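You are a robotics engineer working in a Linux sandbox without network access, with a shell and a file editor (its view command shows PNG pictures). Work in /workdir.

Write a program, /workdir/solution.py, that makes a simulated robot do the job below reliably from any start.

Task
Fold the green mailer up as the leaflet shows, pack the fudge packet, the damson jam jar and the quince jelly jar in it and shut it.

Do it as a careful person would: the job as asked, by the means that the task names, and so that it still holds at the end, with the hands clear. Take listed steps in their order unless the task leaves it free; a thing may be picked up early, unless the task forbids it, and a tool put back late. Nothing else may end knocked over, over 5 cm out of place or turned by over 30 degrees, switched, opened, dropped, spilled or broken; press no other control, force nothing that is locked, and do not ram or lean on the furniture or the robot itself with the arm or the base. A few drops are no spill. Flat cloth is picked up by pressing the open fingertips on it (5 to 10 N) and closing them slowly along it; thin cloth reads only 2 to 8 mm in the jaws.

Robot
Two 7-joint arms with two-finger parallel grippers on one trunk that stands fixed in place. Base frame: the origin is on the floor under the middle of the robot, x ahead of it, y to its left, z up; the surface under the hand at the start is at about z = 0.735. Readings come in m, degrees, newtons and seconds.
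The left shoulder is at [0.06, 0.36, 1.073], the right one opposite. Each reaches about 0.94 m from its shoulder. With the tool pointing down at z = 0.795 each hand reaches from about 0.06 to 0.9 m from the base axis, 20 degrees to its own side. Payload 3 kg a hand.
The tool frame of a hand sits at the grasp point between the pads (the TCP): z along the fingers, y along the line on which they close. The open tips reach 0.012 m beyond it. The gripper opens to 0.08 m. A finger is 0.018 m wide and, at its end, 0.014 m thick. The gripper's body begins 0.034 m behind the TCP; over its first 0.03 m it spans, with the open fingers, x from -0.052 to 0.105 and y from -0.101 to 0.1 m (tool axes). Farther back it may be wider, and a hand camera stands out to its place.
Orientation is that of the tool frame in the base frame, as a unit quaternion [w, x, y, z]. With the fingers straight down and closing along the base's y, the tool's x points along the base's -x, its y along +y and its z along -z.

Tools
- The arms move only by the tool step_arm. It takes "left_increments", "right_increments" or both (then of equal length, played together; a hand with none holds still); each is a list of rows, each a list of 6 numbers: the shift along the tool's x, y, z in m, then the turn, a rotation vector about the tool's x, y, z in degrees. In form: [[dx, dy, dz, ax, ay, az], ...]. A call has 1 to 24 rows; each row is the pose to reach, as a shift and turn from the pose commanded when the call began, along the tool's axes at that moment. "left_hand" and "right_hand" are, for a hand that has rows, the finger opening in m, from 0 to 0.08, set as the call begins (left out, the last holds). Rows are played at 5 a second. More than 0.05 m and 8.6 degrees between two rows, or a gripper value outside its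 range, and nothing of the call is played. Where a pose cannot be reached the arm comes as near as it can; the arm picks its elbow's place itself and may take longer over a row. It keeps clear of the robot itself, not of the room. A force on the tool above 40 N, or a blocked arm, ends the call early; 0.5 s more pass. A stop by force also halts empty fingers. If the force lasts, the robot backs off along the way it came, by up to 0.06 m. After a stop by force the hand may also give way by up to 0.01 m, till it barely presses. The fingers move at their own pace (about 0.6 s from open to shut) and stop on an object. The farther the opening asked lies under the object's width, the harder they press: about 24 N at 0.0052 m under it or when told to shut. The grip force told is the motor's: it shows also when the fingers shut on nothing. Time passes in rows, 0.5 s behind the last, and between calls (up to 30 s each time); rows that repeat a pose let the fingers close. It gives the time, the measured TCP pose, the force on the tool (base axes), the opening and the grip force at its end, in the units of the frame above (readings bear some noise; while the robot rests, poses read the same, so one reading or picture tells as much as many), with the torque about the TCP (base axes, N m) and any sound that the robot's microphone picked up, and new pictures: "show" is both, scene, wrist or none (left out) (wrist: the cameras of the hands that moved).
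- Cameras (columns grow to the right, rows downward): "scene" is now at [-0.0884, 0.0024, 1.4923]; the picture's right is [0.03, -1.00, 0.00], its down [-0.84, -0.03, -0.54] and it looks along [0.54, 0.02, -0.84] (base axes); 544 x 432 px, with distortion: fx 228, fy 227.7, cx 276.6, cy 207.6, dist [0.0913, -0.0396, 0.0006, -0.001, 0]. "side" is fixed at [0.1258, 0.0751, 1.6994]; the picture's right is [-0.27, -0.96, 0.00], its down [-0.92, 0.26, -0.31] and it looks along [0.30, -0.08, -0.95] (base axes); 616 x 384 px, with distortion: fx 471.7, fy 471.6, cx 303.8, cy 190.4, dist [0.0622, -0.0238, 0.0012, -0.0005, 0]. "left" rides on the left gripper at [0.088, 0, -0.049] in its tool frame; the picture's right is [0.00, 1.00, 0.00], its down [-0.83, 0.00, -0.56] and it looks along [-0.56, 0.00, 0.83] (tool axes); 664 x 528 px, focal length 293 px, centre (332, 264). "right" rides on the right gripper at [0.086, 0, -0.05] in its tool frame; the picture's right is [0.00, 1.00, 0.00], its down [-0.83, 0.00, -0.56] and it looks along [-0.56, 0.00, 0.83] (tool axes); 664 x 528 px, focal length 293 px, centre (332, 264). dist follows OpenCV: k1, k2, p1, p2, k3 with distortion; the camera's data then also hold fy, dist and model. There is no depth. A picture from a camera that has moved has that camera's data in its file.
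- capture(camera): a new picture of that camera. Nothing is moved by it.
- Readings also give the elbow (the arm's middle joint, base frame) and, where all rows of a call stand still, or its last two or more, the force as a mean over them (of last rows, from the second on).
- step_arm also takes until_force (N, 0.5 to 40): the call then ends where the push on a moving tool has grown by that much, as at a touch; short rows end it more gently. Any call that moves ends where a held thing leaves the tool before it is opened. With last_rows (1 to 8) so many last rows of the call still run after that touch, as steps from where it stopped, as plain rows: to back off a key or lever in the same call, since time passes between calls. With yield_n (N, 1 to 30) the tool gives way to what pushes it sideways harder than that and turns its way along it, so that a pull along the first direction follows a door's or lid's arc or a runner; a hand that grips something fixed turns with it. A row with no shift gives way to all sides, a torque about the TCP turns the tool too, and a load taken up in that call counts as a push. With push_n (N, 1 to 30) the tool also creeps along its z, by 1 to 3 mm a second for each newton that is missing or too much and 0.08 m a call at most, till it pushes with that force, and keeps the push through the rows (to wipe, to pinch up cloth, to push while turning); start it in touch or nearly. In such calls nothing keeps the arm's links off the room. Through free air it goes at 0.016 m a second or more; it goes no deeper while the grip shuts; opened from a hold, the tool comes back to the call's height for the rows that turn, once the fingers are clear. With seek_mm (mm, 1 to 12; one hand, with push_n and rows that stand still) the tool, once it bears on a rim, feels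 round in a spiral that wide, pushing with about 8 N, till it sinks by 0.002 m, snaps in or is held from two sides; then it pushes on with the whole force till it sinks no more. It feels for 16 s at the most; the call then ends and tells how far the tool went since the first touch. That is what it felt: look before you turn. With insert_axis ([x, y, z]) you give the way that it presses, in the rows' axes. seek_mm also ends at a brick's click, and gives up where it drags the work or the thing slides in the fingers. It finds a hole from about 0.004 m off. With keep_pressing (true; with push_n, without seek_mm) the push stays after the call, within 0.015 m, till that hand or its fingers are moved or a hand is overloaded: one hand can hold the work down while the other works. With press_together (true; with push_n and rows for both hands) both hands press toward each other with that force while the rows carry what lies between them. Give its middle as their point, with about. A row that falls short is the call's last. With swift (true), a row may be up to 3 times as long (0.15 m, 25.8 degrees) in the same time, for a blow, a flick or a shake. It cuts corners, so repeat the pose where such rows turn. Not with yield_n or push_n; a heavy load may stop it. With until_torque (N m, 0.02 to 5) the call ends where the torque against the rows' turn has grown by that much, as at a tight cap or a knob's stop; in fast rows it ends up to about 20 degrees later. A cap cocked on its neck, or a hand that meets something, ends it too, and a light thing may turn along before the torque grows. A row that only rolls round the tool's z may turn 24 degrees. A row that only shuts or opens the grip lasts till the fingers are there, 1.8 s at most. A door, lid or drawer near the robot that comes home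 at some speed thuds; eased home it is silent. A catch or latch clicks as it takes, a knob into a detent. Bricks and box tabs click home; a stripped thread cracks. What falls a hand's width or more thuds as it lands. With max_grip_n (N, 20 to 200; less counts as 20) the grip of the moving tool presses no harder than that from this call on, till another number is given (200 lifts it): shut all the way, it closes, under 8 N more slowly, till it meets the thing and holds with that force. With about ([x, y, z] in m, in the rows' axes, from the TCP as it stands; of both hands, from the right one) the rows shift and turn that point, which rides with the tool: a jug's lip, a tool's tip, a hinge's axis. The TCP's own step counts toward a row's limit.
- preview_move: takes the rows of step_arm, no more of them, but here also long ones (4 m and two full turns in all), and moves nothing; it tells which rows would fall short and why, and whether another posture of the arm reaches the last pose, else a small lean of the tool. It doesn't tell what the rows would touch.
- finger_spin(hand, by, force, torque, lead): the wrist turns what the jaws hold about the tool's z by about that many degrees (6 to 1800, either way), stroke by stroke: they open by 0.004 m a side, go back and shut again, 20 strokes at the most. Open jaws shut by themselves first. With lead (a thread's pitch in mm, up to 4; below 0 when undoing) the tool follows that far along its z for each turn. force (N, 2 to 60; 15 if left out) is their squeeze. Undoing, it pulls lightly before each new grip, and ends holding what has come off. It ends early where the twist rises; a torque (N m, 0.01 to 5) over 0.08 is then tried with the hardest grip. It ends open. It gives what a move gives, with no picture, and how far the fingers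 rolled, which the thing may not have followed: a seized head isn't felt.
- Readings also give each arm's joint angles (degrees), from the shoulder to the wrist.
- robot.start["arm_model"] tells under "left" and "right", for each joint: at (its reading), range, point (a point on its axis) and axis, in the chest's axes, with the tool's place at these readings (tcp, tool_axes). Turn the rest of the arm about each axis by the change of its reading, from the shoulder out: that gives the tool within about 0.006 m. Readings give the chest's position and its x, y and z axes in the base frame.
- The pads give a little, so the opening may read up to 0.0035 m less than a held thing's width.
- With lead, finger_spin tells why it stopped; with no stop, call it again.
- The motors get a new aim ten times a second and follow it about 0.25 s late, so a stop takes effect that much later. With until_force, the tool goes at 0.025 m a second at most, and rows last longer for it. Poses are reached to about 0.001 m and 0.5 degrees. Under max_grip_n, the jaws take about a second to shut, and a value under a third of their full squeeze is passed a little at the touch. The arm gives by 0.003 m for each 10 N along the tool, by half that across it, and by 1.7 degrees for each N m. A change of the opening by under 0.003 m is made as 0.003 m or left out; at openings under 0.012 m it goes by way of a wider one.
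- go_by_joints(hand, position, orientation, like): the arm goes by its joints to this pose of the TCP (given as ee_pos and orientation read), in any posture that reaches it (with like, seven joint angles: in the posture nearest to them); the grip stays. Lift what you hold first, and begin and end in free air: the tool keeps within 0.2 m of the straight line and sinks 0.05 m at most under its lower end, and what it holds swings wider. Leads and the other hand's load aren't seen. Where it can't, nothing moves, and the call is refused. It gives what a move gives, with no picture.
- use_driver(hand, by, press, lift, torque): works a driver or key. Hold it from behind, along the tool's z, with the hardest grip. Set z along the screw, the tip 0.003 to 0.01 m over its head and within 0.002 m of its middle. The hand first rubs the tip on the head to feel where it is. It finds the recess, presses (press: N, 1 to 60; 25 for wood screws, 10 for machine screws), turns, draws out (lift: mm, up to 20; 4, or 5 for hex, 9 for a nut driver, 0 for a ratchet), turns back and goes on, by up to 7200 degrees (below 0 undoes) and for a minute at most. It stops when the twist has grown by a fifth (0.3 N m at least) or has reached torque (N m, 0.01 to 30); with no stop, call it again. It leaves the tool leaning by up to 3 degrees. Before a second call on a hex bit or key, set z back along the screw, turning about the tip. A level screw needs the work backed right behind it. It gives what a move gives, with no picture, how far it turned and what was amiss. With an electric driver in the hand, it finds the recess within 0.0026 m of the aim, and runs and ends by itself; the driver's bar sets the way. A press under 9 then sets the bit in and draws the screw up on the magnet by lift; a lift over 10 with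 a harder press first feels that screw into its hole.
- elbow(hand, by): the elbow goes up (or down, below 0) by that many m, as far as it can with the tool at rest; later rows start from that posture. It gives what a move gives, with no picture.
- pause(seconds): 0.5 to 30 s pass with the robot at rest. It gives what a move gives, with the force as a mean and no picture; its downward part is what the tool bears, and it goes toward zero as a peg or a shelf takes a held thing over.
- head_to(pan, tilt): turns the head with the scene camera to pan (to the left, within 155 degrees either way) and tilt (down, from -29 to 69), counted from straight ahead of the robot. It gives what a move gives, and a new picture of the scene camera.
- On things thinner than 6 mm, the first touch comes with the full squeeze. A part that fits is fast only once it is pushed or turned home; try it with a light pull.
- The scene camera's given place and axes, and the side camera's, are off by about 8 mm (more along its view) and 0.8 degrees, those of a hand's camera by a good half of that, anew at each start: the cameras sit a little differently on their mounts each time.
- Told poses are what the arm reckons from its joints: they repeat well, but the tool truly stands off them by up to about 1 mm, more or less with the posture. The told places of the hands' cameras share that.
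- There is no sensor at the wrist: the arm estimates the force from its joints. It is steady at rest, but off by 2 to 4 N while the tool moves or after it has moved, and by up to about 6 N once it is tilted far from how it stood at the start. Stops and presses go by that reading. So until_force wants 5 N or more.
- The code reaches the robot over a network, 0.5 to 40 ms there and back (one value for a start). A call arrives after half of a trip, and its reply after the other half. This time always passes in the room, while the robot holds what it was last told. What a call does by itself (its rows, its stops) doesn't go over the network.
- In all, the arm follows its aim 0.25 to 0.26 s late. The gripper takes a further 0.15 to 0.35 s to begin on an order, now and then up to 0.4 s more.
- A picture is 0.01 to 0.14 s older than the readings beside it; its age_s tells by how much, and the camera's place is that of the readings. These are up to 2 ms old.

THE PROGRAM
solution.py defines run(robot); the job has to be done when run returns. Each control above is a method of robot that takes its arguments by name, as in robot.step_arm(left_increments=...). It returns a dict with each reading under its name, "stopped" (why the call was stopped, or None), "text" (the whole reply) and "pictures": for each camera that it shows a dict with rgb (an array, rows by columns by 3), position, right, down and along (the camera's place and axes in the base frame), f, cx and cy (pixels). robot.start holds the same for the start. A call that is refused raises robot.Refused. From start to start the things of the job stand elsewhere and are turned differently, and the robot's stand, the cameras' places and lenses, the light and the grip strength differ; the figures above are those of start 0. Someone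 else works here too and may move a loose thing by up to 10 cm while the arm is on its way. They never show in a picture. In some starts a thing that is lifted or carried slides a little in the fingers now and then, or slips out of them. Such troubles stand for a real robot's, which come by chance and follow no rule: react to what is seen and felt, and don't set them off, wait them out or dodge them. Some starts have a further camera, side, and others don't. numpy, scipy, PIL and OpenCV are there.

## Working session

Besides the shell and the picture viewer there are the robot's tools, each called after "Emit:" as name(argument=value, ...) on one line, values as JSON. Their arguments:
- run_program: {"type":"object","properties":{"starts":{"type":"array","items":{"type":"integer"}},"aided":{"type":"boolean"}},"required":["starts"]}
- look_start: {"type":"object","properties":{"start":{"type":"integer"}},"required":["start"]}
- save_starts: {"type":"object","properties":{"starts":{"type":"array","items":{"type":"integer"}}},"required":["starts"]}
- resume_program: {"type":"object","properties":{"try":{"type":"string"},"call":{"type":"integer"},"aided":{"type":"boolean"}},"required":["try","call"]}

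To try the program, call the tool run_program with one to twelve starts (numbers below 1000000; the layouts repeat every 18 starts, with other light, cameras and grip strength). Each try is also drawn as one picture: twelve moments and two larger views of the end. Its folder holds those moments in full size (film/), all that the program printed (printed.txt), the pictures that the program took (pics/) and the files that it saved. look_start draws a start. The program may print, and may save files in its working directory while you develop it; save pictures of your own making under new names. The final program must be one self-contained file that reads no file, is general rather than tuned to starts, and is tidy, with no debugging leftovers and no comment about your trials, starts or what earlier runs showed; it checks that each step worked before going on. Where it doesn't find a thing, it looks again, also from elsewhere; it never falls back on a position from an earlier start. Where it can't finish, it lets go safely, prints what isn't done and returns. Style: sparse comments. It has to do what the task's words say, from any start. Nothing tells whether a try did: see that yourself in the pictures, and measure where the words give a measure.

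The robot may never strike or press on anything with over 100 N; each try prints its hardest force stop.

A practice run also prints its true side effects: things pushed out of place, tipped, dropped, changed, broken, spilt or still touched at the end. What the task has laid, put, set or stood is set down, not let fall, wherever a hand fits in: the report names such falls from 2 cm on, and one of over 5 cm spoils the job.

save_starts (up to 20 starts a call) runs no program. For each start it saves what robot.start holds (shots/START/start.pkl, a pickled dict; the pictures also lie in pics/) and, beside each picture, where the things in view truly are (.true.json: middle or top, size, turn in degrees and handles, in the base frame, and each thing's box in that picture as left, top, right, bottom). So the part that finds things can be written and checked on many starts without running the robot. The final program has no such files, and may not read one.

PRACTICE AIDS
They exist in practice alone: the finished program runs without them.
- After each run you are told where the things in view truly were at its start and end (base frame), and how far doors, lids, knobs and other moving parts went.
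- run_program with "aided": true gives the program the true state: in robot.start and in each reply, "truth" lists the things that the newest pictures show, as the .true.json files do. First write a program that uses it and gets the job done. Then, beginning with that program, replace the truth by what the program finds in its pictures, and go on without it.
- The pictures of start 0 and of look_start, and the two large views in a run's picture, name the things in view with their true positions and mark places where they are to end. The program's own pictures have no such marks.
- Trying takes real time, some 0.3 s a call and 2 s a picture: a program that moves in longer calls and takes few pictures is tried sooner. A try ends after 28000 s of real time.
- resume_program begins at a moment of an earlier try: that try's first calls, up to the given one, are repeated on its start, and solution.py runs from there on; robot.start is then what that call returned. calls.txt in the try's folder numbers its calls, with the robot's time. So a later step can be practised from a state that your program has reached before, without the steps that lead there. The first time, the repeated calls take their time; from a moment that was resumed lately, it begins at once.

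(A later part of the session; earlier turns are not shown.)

Emit:
resume_program(try="042_start4", call=34, aided=true)

```text
start 4: the program ran to its end; ended at 209 s after 122 calls; force stops 0; side effects: treat fudge broken; treat box is still touched; picture: runs/044_start4/film.png
truly, at the start (base frame, m): green mailer middle [0.458, 0.042, 0.736], turned 40.0 degrees; fudge packet middle [0.344, -0.242, 0.744], turned 117.0 degrees; green mailer inside top [0.455, 0.046, 0.738], turned 40.0 degrees; damson jam jar middle [0.414, 0.286, 0.755], turned -87.0 degrees; quince jelly jar middle [0.563, 0.285, 0.755], turned -8.0 degrees; green mailer left front ear middle [0.424, -0.088, 0.736], turned to -0.0 degrees (shut 90.0, open 0.0); green mailer left outer wall middle [0.363, -0.036, 0.736], turned to -0.0 degrees (shut 90.0, open 0.0); green mailer left wall top middle [0.336, -0.058, 0.736], turned to -0.0 degrees (shut 90.0, open 0.0); green mailer left inner wall middle [0.31, -0.079, 0.736], turned to -0.0 degrees (shut 90.0, open 0.0); green mailer front wall middle [0.509, -0.019, 0.736], turned to 0.0 degrees (shut 90.0, open 0.0); green mailer right inner wall middle [0.605, 0.164, 0.736], turned to -0.0 degrees (shut 90.0, open 0.0); green mailer left back ear middle [0.324, 0.034, 0.736], turned to 0.0 degrees (shut 90.0, open 0.0); green mailer right wall top middle [0.579, 0.143, 0.736], turned to -0.0 degrees (shut 90.0, open 0.0); green mailer right lid wing middle [0.435, 0.23, 0.736], turned to 0.0 degrees (shut 90.0, open 0.0); green mailer right back ear middle [0.491, 0.173, 0.736], turned to 0.0 degrees (shut 90.0, open 0.0); green mailer back wall middle [0.406, 0.105, 0.736], turned to -0.0 degrees (shut 90.0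, open 0.0)
truly, at the end (base frame, m): green mailer middle [0.485, -0.057, 0.736], turned 3.0 degrees; fudge packet middle [0.42, -0.44, 0.744], turned -180.0 degrees; green mailer inside top [0.485, -0.053, 0.738], turned 3.0 degrees; damson jam jar middle [0.381, 0.47, 0.755], turned -87.0 degrees; quince jelly jar middle [0.5, 0.47, 0.755], turned -8.0 degrees; green mailer front wall middle [0.49, -0.137, 0.737], turned to 0.0 degrees (shut 90.0, open 0.0); green mailer tuck flap middle [0.472, 0.178, 0.737], turned to 1.1 degrees (shut 90.0, open 0.0); green mailer back wall middle [0.481, 0.024, 0.737], turned to 0.1 degrees (shut 90.0, open 0.0); green mailer left front ear middle [0.381, -0.142, 0.737], turned to 0.0 degrees (shut 90.0, open 0.0); green mailer left outer wall middle [0.363, -0.063, 0.737], turned to 0.0 degrees (shut 90.0, open 0.0); green mailer right front ear middle [0.599, -0.129, 0.737], turned to 0.0 degrees (shut 90.0, open 0.0); green mailer right outer wall middle [0.608, -0.05, 0.737], turned to 0.0 degrees (shut 90.0, open 0.0); green mailer lid middle [0.477, 0.103, 0.737], turned to -0.2 degrees (shut 90.0, open 0.0); green mailer left back ear middle [0.372, 0.016, 0.737], turned to 0.1 degrees (shut 90.0, open 0.0); green mailer right back ear middle [0.59, 0.028, 0.737], turned to 0.1 degrees (shut 90.0, open 0.0); green mailer left wall top middle [0.328, -0.065, 0.737], turned to -0.0 degrees (shut 90.0, open 0.0)
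truly, parts that move: green mailer left front ear turns from 90 (shut) to 0 (open) degrees: -0 at the start, -0 to -0 on the way, 0 at the end; green mailer left outer wall turns from 90 (shut) to 0 (open) degrees: -0 at the start, -0 to -0 on the way, 0 at the end; green mailer left wall top turns from 90 (shut) to 0 (open) degrees: -0 at the start, -0 to -0 on the way, -0 at the end; green mailer left inner wall turns from 90 (shut) to 0 (open) degrees: -0 at the start, -0 to -0 on the way, -0 at the end; green mailer front wall turns from 90 (shut) to 0 (open) degrees: 0 at the start, 0 to 10.4 on the way, 0 at the end; green mailer right inner wall turns from 90 (shut) to 0 (open) degrees: -0 at the start, -0 to -0 on the way, -0 at the end; green mailer left back ear turns from 90 (shut) to 0 (open) degrees: 0 at the start, 0 to 0.1 on the way, 0.1 at the end; green mailer right wall top turns from 90 (shut) to 0 (open) degrees: -0 at the start, -0 to -0 on the way, -0 at the end
4,0,1: [-11.   7.] | 3:F-10 slip0.0 1 | 6:F-8 slip0.1 3 | 9:F-9 slip0.4 5 | 12:F-8 slip0.5 8 | 16:F1 slip14.4 0
5,3,1: [-11.   7.] | 3:F-11 slip-0.2 0 | 6:F-10 slip-0.2 2 | 9:F-12 slip0.2 4 | 12:F-10 slip0.4 7 | 16:F-0 slip12.8 0
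6,4,0.5: [-13.   9.] | 3:F-12 slip0.0 0 | 6:F-12 slip0.1 2 | 9:F-12 slip0.0 4 | 12:F-13 slip-0.1 7 | 16:F-11 slip1.1 10
5,8,0: [-10.  10.] | 3:F-9 slip-0.1 0 | 6:F-6 slip-0.1 2 | 9:F-6 slip0.0 5 | 12:F-6 slip0.0 7 | 16:F-8 slip0.2 10
h l p=[-18 33 18] F=[-4 4 23] o=50 q=[ 36 35  3 124 109 33 27]
3,0,1: [9. 5.] | 1.5:F8 slip0.2 0/1/0 | 3:F8 slip0.1 1/2/0 | 5:F7 slip0.1 2/3/1 | 8:F8 slip0.2 4/5/1 | 12:F8 slip0.4 6/7/3
3,4,1.5: [9. 5.] | 1.5:F8 slip-2.1 0/1/1 | 3:F9 slip-2.3 1/2/1 | 5:F6 slip-2.1 2/4/2 | 8:F8 slip-2.2 3/5/3 | 12:F8 slip-1.7 5/8/4
4,4,1.5: [8. 4.] | 1.5:F8 slip-1.8 0/1/1 | 3:F9 slip-1.3 1/2/1 | 5:F9 slip-1.4 2/4/2 | 8:F9 slip-1.9 3/6/4 | 12:F8 slip-1.4 5/8/6
3,10,0: [8. 5.] | 1.5:F7 slip-1.4 0/1/1 | 3:F7 slip-1.6 1/2/1 | 5:F7 slip-1.4 2/4/2 | 8:F5 slip-1.1 4/5/2 | 12:F-1 slip42.0 0/-0/1
```

```bash
cd /workdir/dev; ls; cat a_base.py
```

```text
a_base.py
b_flat.py
e1.py
e10.py
e11.py
e12.py
e2.py
e3.py
e4.py
e5.py
e6.py
e7.py
e8.py
e9.py
geo.py
kin.py
last.sh
lay.py
lib0.py
lib1.py
m1.py
m2.py
mk.sh
rect.py
t1.py
t2.py
t3.py
t4.py
top.py
z_dbg.py
import numpy as np
import cv2
from scipy.optimize import least_squares
from scipy.spatial.transform import Rotation

TIP = 12.3
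DOWN = np.diag([-1.0, 1.0, -1.0])
HANDS = ('left', 'right')
SIGN = {'left': 1, 'right': -1}


class Trouble(Exception):
    """A step did not come out as planned."""


def vec(*a):
    return np.array(a, float)


def cs(a):
    return np.cos(np.radians(a))


def sn(a):
    return np.sin(np.radians(a))


def wrap(a, period=360):
    return (a + period / 2) % period - period / 2


def turn(axis, a):
    x, y, z = axis
    k = np.array([[0, -z, y], [z, 0, -x], [-y, x, 0.0]])
    return np.eye(3) + sn(a) * k + (1 - cs(a)) * k @ k


def rx(a):
    return turn((1, 0, 0), a)


def ry(a):
    return turn((0, 1, 0), a)


def rz(a):
    return turn((0, 0, 1), a)


def hand(camera, toward=0, lean=0):
    """Fingers down, camera at one azimuth, the wrist leaning toward another."""
    return turn((-sn(toward), cs(toward), 0), lean) @ rz(camera - 180) @ DOWN


def at(R, point, x=0, y=0):
    """The pose that puts the point x, y of the fingertips' end face there."""
    return np.asarray(point, float) - R @ vec(x, y, TIP), R


def shifted(pose, *d):
    return pose[0] + vec(*d), pose[1]


# The mailer's own frame, in mm: x along the base, y toward the lid.
HINGES = {'front': ('base', (0, -49), (-1, 0)), 'back': ('base', (0, 49), (1, 0)),
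          'lid': ('back', (0, 112), (1, 0)), 'flap': ('lid', (0, 206.6), (1, 0))}
for _end, _s in (('L', -1), ('R', 1)):
    for _name, _parent, _x in (('fear', 'front', 87.4), ('bear', 'back', 87.4), ('out', 'base', 90.8),
                               ('top', 'out' + _end, 153.8), ('in', 'top' + _end, 160.6), ('wing', 'lid', 79.6)):
        HINGES[_name + _end] = (_parent, (_s * _x, 0), (0, -_s))


def panel(name, folds):
    if name == 'base':
        return np.eye(3), vec(0, 0, 1.5)
    parent, point, axis = HINGES[name]
    R, t = panel(parent, folds)
    Q, point = turn((*axis, 0), folds.get(name, 0)), vec(*point, 0)
    return R @ Q, t + R @ (point - Q @ point)


def on(name, folds, x, y, z=0):
    """Where a point of the flat blank is once the card is folded."""
    R, t = panel(name, folds)
    return R @ vec(x, y, z) + t


def against(R, name, folds, x, y, face=-1, gap=0):
    """The pose in which the shut fingertips touch a panel's outer (-1) or inner face."""
    normal = panel(name, folds)[0][:, 2] * face
    off = 1.5 + gap + 9 * abs(normal @ R[:, 0]) + 14 * abs(normal @ R[:, 1])
    return at(R, on(name, folds, x, y) + normal * off)


class Rig:
    """The two arms, moved in mm in a frame that lies on the table."""

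    def __init__(self, robot):
        self.robot, self.now = robot, robot.start
        self.origin, self.axes = vec(0, 0, 735), np.eye(3)
        self.goal = {h: self.measured(h) for h in HANDS}
        self.load = {}

    def call(self, name, **kw):
        reply = getattr(self.robot, name)(**kw)
        if 'left_ee_pos' in reply:
            self.now = reply
        return reply

    def frame(self, x=0, y=0, yaw=0):
        self.origin, self.axes = vec(x, y, self.origin[2]), rz(yaw)

    def measured(self, h):
        w, x, y, z = self.now[h + '_orientation']
        return 1000 * vec(*self.now[h + '_ee_pos']), Rotation.from_quat([x, y, z, w]).as_matrix()

    def local(self, pose):
        return self.axes.T @ (pose[0] - self.origin), self.axes.T @ pose[1]

    def world(self, pose):
        return self.origin + self.axes @ pose[0], self.axes @ pose[1]

    def pose(self, h):
        return self.local(self.measured(h))

    def aim(self, h):
        return self.local(self.goal[h])

    def force(self, h):
        return self.axes.T @ vec(*self.now[h + '_wrist_force'])

    def opening(self, h):
        return 1000 * self.now[h + '_opening']

    def rows(self, paths, step, swing):
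        """Cuts paths with equally many poses into rows that are played together."""
        rows, last = {h: [] for h in paths}, dict(self.goal)
        for poses in zip(*paths.values()):
            ends = {h: self.world(p) for h, p in zip(paths, poses)}
            spin = {h: Rotation.from_matrix(last[h][1].T @ R).as_rotvec() for h, (_, R) in ends.items()}
            n = max(max(np.linalg.norm(ends[h][0] - last[h][0]) / step, np.degrees(np.linalg.norm(spin[h])) / swing)
                    for h in ends)
            n = max(1, int(np.ceil(n - 1e-6)))
            for h, (p, _) in ends.items():
                p0, R0 = last[h]
                rows[h] += [(p0 + (p - p0) * i / n, R0 @ Rotation.from_rotvec(spin[h] * i / n).as_matrix())
                            for i in range(1, n + 1)]
            last.update(ends)
        return rows

    def move(self, paths, step=40, swing=8, jaws=None, **kw):
        """Follows the paths; returns why it was stopped, if it was."""
        rows = self.rows(paths, step, swing)
        self.heard = ''
        for first in range(0, len(rows[next(iter(paths))]), 24):
            args = dict(kw)
            for h in paths:
                p0, R0 = self.goal[h]
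                args[h + '_increments'] = [
                    [*map(float, R0.T @ (p - p0) / 1000), *map(float, Rotation.from_matrix(R0.T @ R).as_rotvec(degrees=True))]
                    for p, R in rows[h][first:first + 24]]
                if first == 0 and jaws and jaws.get(h) is not None:
                    args[h + '_hand'] = jaws[h] / 1000
            reply = self.call('step_arm', **args)
            self.heard += reply['text']
            for h in paths:
                self.goal[h] = rows[h][first:first + 24][-1]
            short = 'as far as the arm can' in reply['text']
            if short or reply['stopped']:
                trace(self, reply)
                for h in paths:
                    self.goal[h] = self.measured(h)
                if short:
                    raise Trouble('a pose is out of reach')
                if 'as was asked' not in reply['stopped'] and 'left the tool' not in reply['stopped']:
                    raise Trouble('the arm met something')
                return reply['stopped']
        return None

    def go(self, h, *poses, step=40, swing=8, jaws=None, **kw):
        return self.move({h: poses}, step, swing, {h: jaws}, **kw)

    def by(self, h, *d, **kw):
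        return self.go(h, shifted(self.aim(h), *d), **kw)

    def grip(self, h, jaws, rows=4, **kw):
        return self.go(h, *[self.aim(h)] * rows, jaws=jaws, **kw)

    def jump(self, h, pose, like):
        p, R = self.world(pose)
        x, y, z, w = map(float, Rotation.from_matrix(R).as_quat())
        self.call('go_by_joints', hand=h, position=[*map(float, p / 1000)], orientation=[w, x, y, z], like=like)
        self.goal[h] = self.measured(h)

    def travel(self, h, pose, height, jaws=None, step=40):
        """Up to that height, across, and down to the pose."""
        p0, R0 = self.aim(h)
        p, R = pose
        up, over = vec(*p0[:2], max(height, p0[2])), vec(*p[:2], max(height, p[2]))
        via = [((up + over) / 2, self.axes.T @ DOWN)] if np.trace(R0.T @ R) < 0 else []
        self.go(h, (up, R0), *via, (over, R), jaws=jaws)
        if over[2] > p[2]:
            self.go(h, pose, step=step)
```

```bash
cd /workdir/dev; cat z_dbg.py b_flat.py m1.py m2.py; cat mk.sh last.sh
```

```text
TRUE={'base':'green mailer','front':'front wall','back':'back wall','lid':'lid','flap':'tuck flap'}
for n,w in(('L','left'),('R','right')):
    for k,v in(('fear','front ear'),('bear','back ear'),('out','outer wall'),('top','wall top'),('in','inner wall'),('wing','lid wing')): TRUE[k+n]=w+' '+v
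MID={'base':(0,0),'front':(0,-80),'back':(0,80.6),'lid':(0,159.4)}
for n,s in(('L',-1),('R',1)):
    for k,v in(('fear',(108.8,-79)),('bear',(108.8,79)),('out',(122.4,0)),('top',(157.3,0)),('in',(191.3,0)),('wing',(102.5,159.1))): MID[k+n]=(s*v[0],v[1])
TH={}
def trace(rig,reply):
    if 'as was asked' in (reply['stopped'] or ''): return
    ex=[l for l in reply['text'].split('\n') if not l.startswith(('time','left_','right_','chest','head','left joints','right joints','stops so','truth'))]
    print('  MSG',' | '.join(ex)[:260]); say(rig,'  ',*HANDS)
def say(rig,tag,*hs):
    for h in hs: print(f"{tag} {h[0]} p={rig.pose(h)[0].round().astype(int)} F={rig.force(h).round().astype(int)} o={rig.opening(h):.0f} q={np.round(rig.now[h+'_joint angles']).astype(int)}".replace('  ',' '))
def truth(rig,*cams):
    new={}
    for c in cams or ('scene',):
        for x in rig.call('capture',camera=c).get('truth') or (): new[x['name'].replace('green mailer ','')]=x
    TH.update(new)
    folds={k:TH[v]['now'] for k,v in TRUE.items() if 'now' in TH.get(v,{})}
    def fresh(k): return k=='base' or (TRUE[k] in new and fresh(HINGES[k][0]))
    ks=[k for k in MID if TRUE[k] in new and fresh(k)]
    m=TH.get('green mailer')
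    if len(ks)<2: return (m['centre'][0]*1000,m['centre'][1]*1000,m['yaw']),folds,new
    P=np.array([on(k,folds,*MID[k])[:2] for k in ks]); Q=np.array([new[TRUE[k]]['centre'][:2] for k in ks])*1000
    a=(P-P.mean(0))@[1,1j]; b=(Q-Q.mean(0))@[1,1j]; yaw=np.degrees(np.angle((b*a.conj()).sum()))
    return (*(Q.mean(0)-rz(yaw)[:2,:2]@P.mean(0)),yaw),folds,new
def look(rig,tag,*cams,only=None):
    pose,folds,new=truth(rig,*cams); m=TH['green mailer']
    d=rig.axes.T@(vec(*pose[:2],735)-rig.origin)
    print(tag,' '.join(f"{k}={v:.0f}{'?'*(TRUE[k] not in new)}" for k,v in folds.items() if abs(v)>2.5 and (only is None or k in only.split())),f"|{d[0]:.0f},{d[1]:.0f},{wrap(pose[2]-np.degrees(np.arctan2(rig.axes[1,0],rig.axes[0,0]))):.1f}",f"t{m['tilt']}"*(m['tilt']>0))
    return pose,folds
def see(rig,*cams):
    pose,folds,_=truth(rig,*cams); rig.frame(*pose); return pose,folds
COUNT=[0]
_call=Rig.call
def _counted(self,name,**kw):
    COUNT[0]+=1; return _call(self,name,**kw)
Rig.call=_counted
def mark(t): print('@',COUNT[0],t)


def rest_pose(h):
    return vec(400, 330 * SIGN[h], 735 + 270), DOWN


def rest(rig, *hands):
    paths = {}
    for h in hands:
        p, R = rig.aim(h)
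        paths[h] = [(vec(*p[:2], max(p[2], 240)), R), rig.local(rest_pose(h))]
    rig.move(paths)


def slide_blank(rig, target):
    """Two fingertips turn and slide the flat blank, stroke by stroke."""
    hub = vec(0, 40, 0)
    for _ in range(8):
        (x, y, yaw), _ = see(rig)
        left = wrap(target[2] - yaw)
        if abs(left) < 3 and np.hypot(target[0] - x, target[1] - y) < 10:
            return
        a = left / max(1, np.ceil(abs(left) / 60))
        rig.frame()
        start, end = vec(x, y, 0) + rz(yaw) @ hub, vec(*target[:2], 0) + rz(target[2]) @ hub

        def poses(t, z):
            line = a * (t - .5)
            return {h: at(hand(180 + line, line + 90 * SIGN[h], 15),
                          start + (end - start) * t + rz(line) @ vec(0, 115 * SIGN[h], z), y=14 * SIGN[h]) for h in HANDS}

        def play(*marks, **kw):
            rig.move({h: [poses(*m)[h] for m in marks] for h in HANDS}, **kw)

        play((0, 120), (0, 12), jaws=dict.fromkeys(HANDS, 0))
        play((0, -1), step=3)
        say(rig,'press',*HANDS)
        play(*[(t, -1) for t in np.linspace(0, 1, 13)], step=10)
        play((1, 10), (1, 120))
        rest(rig, *HANDS)
        look(rig,'slid')
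    raise Trouble('the blank did not slide into place')


def hold_down(rig, h, point, toward, camera_up, force=25, jaws=50, height=150):
    """Presses two fingertips on flat card, with the wrist leaning out of the way."""
    R, x = (hand(toward + 180, toward, 45), -9) if camera_up else (hand(toward, toward, 20), 9)
    rig.travel(h, at(R, (*point, 15), x), height, jaws)
    rig.go(h, at(R, (*point, 3 - force / 2.4), x), step=2)


def lift_edge(rig, h, name, hinge, edge, x, preload, top):
    """Pushes a fingertip against a flat panel's edge and swings it up about the hinge."""
    s = np.sign(edge - hinge)
    R, r = hand(90 * s), abs(edge - hinge) - preload
    rig.travel(h, at(R, (x, edge + 10 * s, 8), -9), 150, 0)
    rig.go(h, at(R, (x, edge + 4 * s, 1), -9), at(R, (x, edge + s, -1), -9), at(R, (x, edge - preload * s, -2.5), -9), step=1)
    say(rig,'edge',h)
    rig.go(h, *[at(rx(s * a) @ R, (x, hinge + s * r * cs(a), r * sn(a) - 2.3), -9) for a in np.arange(0, top + .1, 60 / r)])
    say(rig,'arc',h)


def fold_front(rig):
    hold_down(rig, 'left', (-20, 30), 90, True, 22)
    say(rig,'hold','left')
    lift_edge(rig, 'right', 'front', -49, -112, 25, 4, 25)
    look(rig,'lifted','right')
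    R = hand(-90, -90, 12)
    rig.go('right', at(R, (25, -102, 22), -9), step=2, swing=3)
    look(rig,'ramp','right')
    rig.go('right', *[at(R, on('front', {'front': a}, 25, -94, -1.5), -9) for a in range(30, 136, 5)], step=4)
    say(rig,'bent','right'); look(rig,'bent','right')
    rig.go('right', *[at(R, on('front', {'front': a}, 25, -94, -1.5), -9) for a in range(135, 49, -5)])
    rig.by('left', 0, 0, 30, step=5)
    rest(rig, *HANDS)


def raise_lid(rig):
    hold_down(rig, 'right', (0, -25), -90, False, 22)
    say(rig,'hold','right')
    lift_edge(rig, 'left', 'flap', 49, 263, 0, 3, 15)
    look(rig,'lifted','left')
    R = hand(90, 90, 15)
    rig.go('left', at(R, (0, 253, 52), -9), step=2, swing=3)
    look(rig,'ramp','left')
    rig.go('left', *[at(R, on('back', {'back': a}, 0, 243, -1.5), -9) for a in range(18, 85, 3)], step=8)
    say(rig,'bent','left'); look(rig,'bent','left')
    rig.go('left', *[at(R, on('back', {'back': a}, 0, 243, -1.5), -9) for a in range(84, 25, -4)])
    rig.by('left', 0, 40, 0)
    rig.by('right', 0, 0, 30, step=5)
    rest(rig, *HANDS)
def park(rig,h,p,yaw,z,to):
    R=hand(180+yaw); rig.travel(h,(vec(*p,z),R),150,75); rig.grip(h,0,5); rig.travel(h,(vec(*to,z+.5),DOWN),90,step=15); rig.grip(h,70); rig.by(h,0,0,100)
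def run(robot):
    rig=Rig(robot); rest(rig,*HANDS); truth(rig)
    J=sorted([vec(*TH[k]['centre'][:2])*1000 for k in('damson jam jar','quince jelly jar')],key=lambda p:p[0])
    park(rig,'left',J[0],0,24,(380,470)); park(rig,'left',J[1],0,24,(500,470))
    f=TH['fudge packet']; park(rig,'right',vec(*f['centre'][:2])*1000,wrap(f['yaw'],180),15,(420,-440))
    rest(rig,*HANDS)
    slide_blank(rig,(480,-60,0)); see(rig)
    fold_front(rig); look(rig,'front'); see(rig)
    raise_lid(rig); look(rig,'lid')
def trial(rig,h,hinge,edge,x,preload,over,co,marks,name):
    s = np.sign(edge - hinge)
    R, r = rx(s*over)@hand(90 * s), abs(edge - hinge) - preload
    rig.travel(h, at(R, (x, edge + 10 * s, 8), -9), 60, 0)
    rig.go(h, at(R, (x, edge + 4 * s, 1), -9), at(R, (x, edge + s, -1), -9), at(R, (x, edge - preload * s, -1.5), -9), step=1)
    out=[f'{preload},{over},{co}: {rig.force(h)[1:].round()}']; a0=0
    for a1 in marks:
        rig.go(h, *[at(rx(s * a*co) @ R, (x, hinge + s * r * cs(a), r * sn(a) - 1.5), -9) for a in np.arange(a0, a1 + .1, 60 / r)[1:]]); a0=a1
        p,Q=rig.pose(h); c=p+Q@vec(-9,0,TIP); f=truth(rig,h)[1]; e=on(name,f,0,edge,-1.5)
        out.append(f"{a1}:F{rig.force(h)[1]:.0f} slip{c[2]-e[2]:.1f} "+'/'.join(f"{f.get(k,0):.0f}" for k in (('front',) if s<0 else ('back','lid','flap'))))
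        if abs(rig.force(h)[1])<2.5: break
    print(*out,sep=' | ')
    rig.by(h,0,15*s,0,step=3)
def run(robot):
    rig=Rig(robot); COUNT[0]=34
    see(rig)
    hold_down(rig, 'left', (-20, 30), 90, True, 22)
    for v in ((4,0,1),(5,3,1),(6,4,.5),(5,8,0)): trial(rig,'right',-49,-112,25,*v,(3,6,9,12,16),'front')
    say(rig,'h','left')
    rig.by('left', 0, 0, 30, step=5); rest(rig, *HANDS); see(rig)
    hold_down(rig, 'right', (0, -25), -90, False, 22)
    for v in ((3,0,1),(3,4,1.5),(4,4,1.5),(3,10,0)): trial(rig,'left',49,263,0,*v,(1.5,3,5,8,12),'flap')
#!/bin/bash
cd /workdir/dev; cat "$@" > ../solution.py
#!/bin/bash
d=$(ls -d /workdir/runs/* | tail -1); echo $d; cat $d/printed.txt
```

View /workdir/start0/pics/000_scene.png

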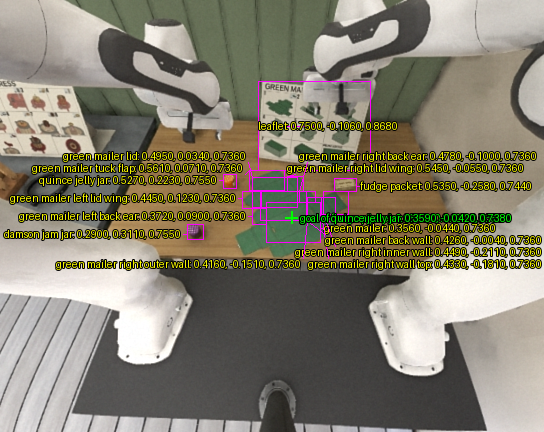

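```bash
cd /workdir/dev; cat geo.py; cat t4.py; ls ../runs | tail -25 | tr '\n' ' '
```

```text
"""offline geometric model, box frame in mm"""
import numpy as np, mujoco, cv2, itertools
from lib1 import *
import kin
def box(x0,x1,y0,y1,z0,z1): return A(list(itertools.product((x0,x1),(y0,y1),(z0,z1))),float)
def prism(poly): return A([(x,y,z) for x,y in poly for z in(-1.5,1.5)],float)
def rect(x0,x1,y0,y1): return [(x0,y0),(x1,y0),(x1,y1),(x0,y1)]
mir=lambda P,sx,sy=1:[(sx*x,sy*y) for x,y in P]
EAR=[(87.5,51),(132.5,51),(132.5,94),(105,110),(87.5,110)]
WING=[(80,115),(96,117),(112,126),(126,141),(133,157),(133,181),(80,199)]
FLAP=[(-74.5,206.6),(74.5,206.6),(74.5,245),(69,258),(56,263),(-56,263),(-69,258),(-74.5,245)]
# name: parent, hinge point, axis, outline
PAN={'base':(None,None,None,rect(-90.8,90.8,-49,49)),
 'front':('base',(0,-49),(-1,0),rect(-87.5,87.5,-112,-49)),
 'back':('base',(0,49),(1,0),rect(-87.5,87.5,49,112)),
 'lid':('back',(0,112),(1,0),rect(-80,80,112,206.6)),
 'flap':('lid',(0,206.6),(1,0),FLAP)}
for n,s in(('L',-1),('R',1)):
    PAN['fe'+n]=('front',(s*87.5,0),(0,-s),mir(EAR,s,-1)); PAN['be'+n]=('back',(s*87.5,0),(0,-s),mir(EAR,s))
    PAN['out'+n]=('base',(s*90.8,0),(0,-s),mir(rect(90.8,153.8,-50,50),s))
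    PAN['top'+n]=('out'+n,(s*153.8,0),(0,-s),mir(rect(153.8,160.7,-49,49),s))
    PAN['in'+n]=('top'+n,(s*160.7,0),(0,-s),mir([(160.7,-45),(222,-42.5),(222,42.5),(160.7,45)],s))
    PAN['wing'+n]=('lid',(s*80,0),(0,-s),mir(WING,s))
def panels(ang):
    T={}
    for n,(par,h,ax,_) in PAN.items():
        if par is None: T[n]=(np.eye(3),A([0,0,1.5])); continue
        Q=kin.rot(A([*ax,0.]),np.radians(ang.get(n,0))); h=A([*h,0.]); R,t=T[par]
        T[n]=(R@Q,t+R@(h-Q@h))
    return T
def pt(ang,n,x,y,z=0):
    R,t=panels(ang)[n]; return R@A([x,y,z],float)+t
def cyl(r,z0,z1,n=12): return A([(r*np.cos(a),r*np.sin(a),z) for a in np.arange(n)*2*np.pi/n for z in(z0,z1)])
HAND={'body':np.vstack([box(-20,20,-100,100,-34,-35),box(-22,22,-101,101,-45,-46),box(-32,32,-100,100,-80,-92),box(-30,30,-85,85,-99,-100)]),
 'plug':box(-52,-25,-17,17,-85,-40),'cam':box(72,108,-16,16,-75,-36),'arm':box(20,80,-9,9,-100,-55),'l7':cyl(45,-100,-262)}
def finger(s): return {'tip':box(-9,9,0,s*14,-6,12.3),'root':np.vstack([box(-9,9,0,s*14,-6,-5),box(-10.5,10.5,0,s*26,-33,-34)])}
PARTS={}
for n,v in PAN.items(): PARTS[n]=prism(v[3])
for h in('left','right'):
    for k,v in HAND.items(): PARTS[h[0]+'.'+k]=v
    for s,n in((1,'P'),(-1,'N')):
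        for k,v in finger(s).items(): PARTS[h[0]+'.'+k+n]=v
CAPS={'l6':(50,80),'l6b':(42,88),'l5d':(42,20),'l5t':(30,140),'l5':(60,100),'l4':(60,120),'l3':(60,150),'l2':(62,120),'l1':(65,283)}
x='<mujoco><asset>'+''.join(f'<mesh name="{n}" vertex="{" ".join(map(str,(v/1000).ravel()))}"/>' for n,v in PARTS.items())+'</asset><worldbody>'
x+=''.join(f'<body name="{n}" mocap="true"><geom name="{n}" type="mesh" mesh="{n}"/></body>' for n in PARTS)
x+=''.join(f'<body name="{h}.{n}" mocap="true"><geom name="{h}.{n}" type="capsule" size="{r/1000} {l/2000}"/></body>' for h in'lr' for n,(r,l) in CAPS.items())
M=mujoco.MjModel.from_xml_string(x+'</worldbody></mujoco>'); Dd=mujoco.MjData(M)
GID={M.geom(i).name:i for i in range(M.ngeom)}
POSE={}
_q=np.zeros(4)
def put(n,R,t):
    POSE[n]=(R,t); i=M.body_mocapid[M.geom_bodyid[GID[n]]]; Dd.mocap_pos[i]=t/1000; mujoco.mju_mat2Quat(_q,np.ascontiguousarray(R).ravel()); Dd.mocap_quat[i]=_q
def zframe(z):
    z=z/np.linalg.norm(z); x=np.cross(z,[0,0,1.] if abs(z[2])<.9 else [1.,0,0]); x/=np.linalg.norm(x); return A([x,np.cross(z,x),z]).T
from scipy.optimize import nnls
def hulldist(a,b):
    U,V=verts(a),verts(b); m=U.mean(0); U=U-m; V=V-m; w=1e4
    K=np.vstack([np.hstack([U.T,-V.T]),w*np.r_[np.ones(len(U)),np.zeros(len(V))],w*np.r_[np.zeros(len(U)),np.ones(len(V))]])
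    return float(nnls(K,A([0,0,0,w,w]),maxiter=2000)[1])
class Scene:
    def __init__(s,cx=.48,cy=0,yaw=-90): s.c=A([cx,cy,.735]); s.M=rz(yaw); s.q={}; s.has=set(); s.box({})
    def box(s,ang):
        s.ang=dict(ang)
        for n,(R,t) in panels(ang).items(): put(n,R,t)
    def hand(s,h,p,R,op=0):
        p=A(p,float); s.has.add(h)
        for k in HAND: put(h[0]+'.'+k,R,p)
        for g,n in((1,'P'),(-1,'N')):
            for k in('tip','root'): put(h[0]+'.'+k+n,R,p+R[:,1]*g*op/2)
    def arm(s,h,q):
        s.q[h]=q; p,R,P,X=kin.fk(h,q,True); P=(P-s.c)@s.M*1000; X=X@s.M*(A([1,1,1,1,1,-1,1]) if h=='left' else A([-1,1,-1,1,-1,1,-1]))[:,None]; W=P[5]; f=-X[4]; o=np.cross(X[5],X[6]); o*=np.sign(o@(P[6]-W)); u=-X[2]
        C={'l6':(W+30*X[5],X[5]),'l6b':(W+44*o,o),'l5d':(W+75*X[5],X[5]),'l5t':(W-130*f+78*X[5],f),'l5':(W-260*f,f),'l4':(P[3],X[3]),'l3':(P[1]+171*u,u),'l2':(P[1],X[1]),'l1':(P[1]+191*X[0],X[0])}
        for n,(c,z) in C.items(): put(h[0]+'.'+n,zframe(z),c)
    def world(s,p,R): return s.c+s.M@A(p,float)/1000,s.M@R
    def solve(s,h,p,R,op=0,q0=None,q3=None):
        s.hand(h,p,R,op); q,e=kin.ik(h,*s.world(p,R),s.q[h] if q0 is None else q0,q3=q3); s.arm(h,q); return q,e
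    def parts(s,h,arm=True): return [n for n in POSE if n.startswith(h[0]+'.') and (arm or n[2:] not in CAPS)]
    def dist(s,As,Bs,far=60,skip=()):
        mujoco.mj_kinematics(M,Dd); best=(far,None,None); G=Dd.geom_xpos; rb=M.geom_rbound
        for a in As:
            i=GID[a]
            for b in Bs:
                j=GID[b]
                if (a[2:],b) in skip: continue
                d=G[i]-G[j]
                if (d@d)**.5-rb[i]-rb[j]>best[0]/1000: continue
                d=mujoco.mj_geomDistance(M,Dd,i,j,far/1000,None)*1000
                if abs(d)<1e-4: d=hulldist(a,b)
                if d<best[0]-1e-6: best=(round(d,1),a,b)
        return best
    def table(s,As):
        best=(1e3,None)
        for a in As:
            R,t=POSE[a]
            if a[2:] in CAPS: r,l=CAPS[a[2:]]; z=t[2]-abs(R[2,2])*l/2-r+(400 if a[2:]=='l1' else 0)
            else: z=(PARTS[a]@R[2]).min()+t[2]
            if z<best[0]: best=(round(float(z),1),a)
        return best
def verts(n):
    R,t=POSE[n]
    if n[2:] in CAPS and n[1]=='.':
        r,l=CAPS[n[2:]]; v=np.vstack([cyl(r,-l/2,l/2),cyl(r*.7,-l/2-r*.7,l/2+r*.7),[[0,0,l/2+r],[0,0,-l/2-r]]])
    else: v=PARTS[n]
    return v@R.T+t
from scipy.spatial import ConvexHull
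def render(az=-60,el=30,sc=1.3,ctr=(0,0,80),size=(520,460),names=None):
    f=-A([cs(el)*cs(az),cs(el)*sn(az),sn(el)]); r=A([-sn(az),cs(az),0]); u=np.cross(r,f); W,H=size
    im=np.full((H,W,3),235,np.uint8); zb=np.full((H,W),1e9); yy,xx=np.mgrid[:H,:W]
    for n in names or POSE:
        v=verts(n)-A(ctr); P=np.c_[W/2+sc*v@r,H/2-sc*v@u,v@f]; hull=ConvexHull(v)
        col=A((70,160,70) if n in PAN else (200,140,110) if n[0]=='l' else (110,140,220))*(.55 if n[2:] in('cam','plug','arm') else 1)
        for tri,eq in zip(hull.simplices,hull.equations):
            if eq[:3]@f>-1e-3: continue
            T=P[tri]; x0,y0=np.maximum(T[:,:2].min(0).astype(int),0); x1,y1=np.minimum(T[:,:2].max(0).astype(int)+2,(W,H))
            if x1<=x0 or y1<=y0: continue
            m=np.zeros((y1-y0,x1-x0),np.uint8); cv2.fillConvexPoly(m,np.round((T[:,:2]-(x0,y0))*16).astype(np.int32),1,shift=4)
            c=np.linalg.lstsq(np.c_[T[:,:2],np.ones(3)],T[:,2],rcond=None)[0]; z=np.clip(c[0]*xx[y0:y1,x0:x1]+c[1]*yy[y0:y1,x0:x1]+c[2],T[:,2].min(),T[:,2].max())
            k=(m>0)&(z<zb[y0:y1,x0:x1]); zb[y0:y1,x0:x1][k]=z[k]; im[y0:y1,x0:x1][k]=col*(.7+.3*eq[:3]@A([.3,-.5,.81]))
    e=np.abs(cv2.Laplacian(np.minimum(zb,500),cv2.CV_64F))>5; im[e]//=2
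    return im
def overlay(s,pic,names=None,up=2):
    from rect import load,proj
    c=load(pic); im=cv2.resize(c['bgr'],None,fx=up,fy=up,interpolation=cv2.INTER_CUBIC)
    for n in names or POSE:
        w=s.c+verts(n)@s.M.T/1000
        if ((w-A(c['position']))@A(c['along'])).min()<.02: continue
        uv=(proj(c,w)+.5)*up-.5
        cv2.polylines(im,[cv2.convexHull(uv.astype(np.int32))],True,(0,255,255) if n in PAN else (0,0,255),1)
    return im
TIPS=('tipP','tipN','rootP','rootN')
def report(s,h,tag,touch=(),e=0):
    o='left' if h=='right' else 'right'
    sk={(t,n) for t in TIPS for n in touch}
    a=s.dist(s.parts(h),list(PAN),skip=sk); t=s.dist([h[0]+'.'+k for k in TIPS],touch) if touch else None
    b=s.dist(s.parts(h),s.parts(o),120) if o in s.has else None
    f=lambda r:'-' if r is None or r[1] is None else ' '.join(map(str,r))
    print(f'{tag}: q={s.q[h].round().astype(int)}{" IKERR" if e>1e-3 else ""} box[{f(a)}] touch[{f(t)}] arm[{f(b)}] table{s.table([n for n in s.parts(h) if n[2:] not in TIPS])} side {max(abs((s.c+verts(h[0]+'.'+k)@s.M.T/1000)[:,1]).max() for k in('l4','l5','l6','l7')):.2f}')
from geo import *
def corner(R,p,sg): # leading bottom corner of the finger at p
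    return A(p,float)-R@A([-9,0,12.3]),R
s=Scene(.46,-.07,0)
for lean,hx,px in((20,-15,25),(25,-25,25)):
    print('holder',lean,hx,px)
    R=hand(90,90,lean); s.box({}); q,e=s.solve('left',*corner(R,[hx,27,3],1),50,q0=[47,36,0,123,66,15,-106],q3=0); report(s,'left','hold',['base','back'],e)
    q0=[23,25,0,147,0,8,-67]
    for a,l,r in((0,0,63),(20,20,63),(30,30,63),(60,-12,45),(90,-12,45),(120,-12,45),(133,-12,45),(133,-25,45)):
        s.box({'front':a}); R=hand(-90,90,l)
        q0,e=s.solve('right',*corner(R,on('front',{'front':a},px,-49-r,-1.5),1),0,q0=q0,q3=0); report(s,'right',f' f{a},{l}',['front'],e)
print('back')
for hy,lean in((-20,20),(-25,25)):
    s.box({'front':70}); R=hand(-90,-90,lean); q,e=s.solve('right',*corner(R,[0,hy+9,3],1),50,q0=[37,29,0,135,77,16,-128],q3=0); report(s,'right','hold',['base'],e)
    q0=[22,25,0,147,0,8,-68]
    for a,l,n,y in((0,0,'flap',263),(20,20,'flap',263),(45,-12,'flap',245),(70,-12,'flap',240),(85,-25,'flap',235),(85,-40,'lid',170),(100,-25,'lid',150),(110,-15,'lid',150),(110,-15,'back',100),(120,-5,'back',100)):
        ang={'front':60,'back':a,'lid':10}; s.box(ang); R=hand(90,-90,l)
        q0,e=s.solve('left',*corner(R,on(n,ang,0,y,-1.5),1),0,q0=q0,q3=0); report(s,'left',f' b{a},{l},{y}',['flap','lid','back'],e); print('      lid-holder',s.dist(s.parts('right'),['lid','flap','back']))
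020_start13 021_start13 022_start13 023_start13 024_start13 025_start13 026_start13 027_start13 028_start13 029_start13 030_start13 031_start13 032_start13 033_start13 034_start13 035_start13 036_start13 037_start13 038_start13 039_start13 040_start13 041_start13 042_start4 043_start4 044_start4 
```

```bash
cd /workdir/runs; n=$(wc -l < ../dev/lib1.py); for r in 024_start13 025_start13; do echo "== $r"; tail -n +$((n-2)) $r/solution.py | head -70; done; cat ../dev/kin.py | head -60
```

```text
== 024_start13
    def off(s,h,up=30):
        s.sync(h); s.by(h,[0,0,up]); s.sync(h)
def run(robot):
    b=Bot(robot); b.note(robot.capture(camera='left')); b.frame()
    b.by('right',[0,-10,60]); b.go('right',[([-150,-90,150],None)])
    b.off('left',120)
    def wall(a,x=65,lean=20,h=45,up=0):
        R=rx(90-a)@hand(0,0,lean); return on('front',{'front':a},x,-49-h)+[0,0,up],R
    b.go('left',[wall(71,h=110)],op=30); b.go('left',[wall(71)],ds=10); b.grip('left',0); b.by('left',[0,0,-3],ds=1); b.say('grasp','left'); b.look('grasped','left')
    ang={'front':71}; R=rx(19)@hand(180,180,15)
    def ear(a,side=-1,gap=0): return press(R,'feL',{**ang,'feL':a},-87.5-32,-49-30,side,gap)
    p=ear(0,1,5)[0]; b.go('right',[(p+[0,0,70],R),(p,R)])
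    b.go('right',[ear(a,1) for a in np.arange(0,-41,-5)],ds=4); b.say('back','right'); b.look('ear back','right')
    b.go('right',[ear(0,1,5)],ds=5); b.look('rel','right'); b.by('right',[0,0,70])
    p=ear(-35,-1,5)[0]; b.go('right',[(p+[0,0,70],R),(p,R)])
    b.go('right',[ear(a) for a in np.arange(-35,126,5)]); b.say('in','right'); b.look('ear in','right')
    b.go('right',[ear(a) for a in np.arange(125,39,-5)]); b.look('rel','right'); b.by('right',[0,0,80])
    R=hand(270,180,40)
    b.go('left',[wall(71,up=45)],ds=10); b.go('right',[(A([-260,-20,90]),R)]); b.look('lifted','right','side')
    b.say('x','left','right')
== 025_start13
    def off(s,h,up=30):
        s.sync(h); s.by(h,[0,0,up]); s.sync(h)
def run(robot):
    b=Bot(robot); b.c=A([.508,-.045,.735]); b.M=rz(87)
    def wall(a,x=65,lean=20,h=45,up=0):
        R=rx(90-a)@hand(0,0,lean); return on('front',{'front':a},x,-49-h)+[0,0,up],R
    def tip(R,x,y,z): return A([x,y,z])-R@A([0,0,TIP]),R
    R=hand(90,180,35)
    b.jump('right',*tip(R,-240,0,110),[-5,25,10,140,75,35,-35]); b.say('j','right')
    b.go('right',[tip(R,-240,0,30),tip(R,-215,0,28)],ds=15); b.say('under','right'); b.look('under','right')
    b.go('left',[wall(71,up=-4)],ds=5); b.say('down','left'); b.look('down','right')
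    def side(o,t,l,x=-200): return press(hand(90,180,l),'inL',dict(outL=o,topL=t,inL=t),x,0)
    for P in ([side(25,8,35,-208),side(40,12,35,-204)],[side(50,13,35),side(60,14,35)],[side(70,14,30),side(80,15,25),side(90,15,20)],[side(90,22,15),side(90,30,10)],[side(90,38,8),side(90,45,5,-197)]):
        b.go('right',P,ds=4,da=3); b.say('s','right'); b.look('  ','right')
import numpy as np,pickle
from lib1 import *
ST=pickle.load(open('/workdir/shots/0/start.pkl','rb'))
LO=A([-164,-99,-164,6,-164,-33,-209.]);HI=A([164,99,164,174,164,179,119.])
def rot(ax,a):
    K=A([[0,-ax[2],ax[1]],[ax[2],0,-ax[0]],[-ax[1],ax[0],0]]); return np.eye(3)+np.sin(a)*K+(1-np.cos(a))*K@K
MOD={h:{k:A(v,float) for k,v in ST['arm_model'][h].items()} for h in('left','right')}
def fk(h,q,full=False):
    m=MOD[h]; R=np.eye(3); t=A([0,0,1.073]); P=[];X=[]
    for i in range(7):
        ax=m['axis'][i]/np.linalg.norm(m['axis'][i]); p=R@m['point'][i]+t; a=R@ax; P.append(p);X.append(a)
        Q=rot(a,np.radians(q[i]-m['at'][i])); R=Q@R; t=Q@(t-p)+p
    p=R@m['tcp']+t; T=R@m['tool_axes'].T
    return (p,T,A(P),A(X)) if full else (p,T)
def ik(h,p,R,q0,it=60,q3=None):
    q=A(q0,float)
    for _ in range(it):
        c,T,P,X=fk(h,q,True)
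        e=np.r_[p-c,.3*Rot.from_matrix(R@T.T).as_rotvec()]
        J=np.vstack([np.cross(X,c-P).T,.3*X.T])
        if q3 is not None: J[:,2]=0; q[2]=q3
        if np.linalg.norm(e)<2e-4: break
        d=np.degrees(J.T@np.linalg.solve(J@J.T+1e-4*np.eye(6),e)); d*=min(1,15/np.abs(d).max())
        q=np.clip(q+d,LO,HI)
    return q,np.linalg.norm(e)
if __name__=='__main__':
    for h,q in(('right',[36,25,8,147,-24,8,62]),('right',[-10,-80,127,150,93,34,-138]),('left',[24,46,15,101,7,53,-144])):
        p,T,P,X=fk(h,q,True); print(p.round(3),T.round(2).tolist(),P.round(3).tolist())
```

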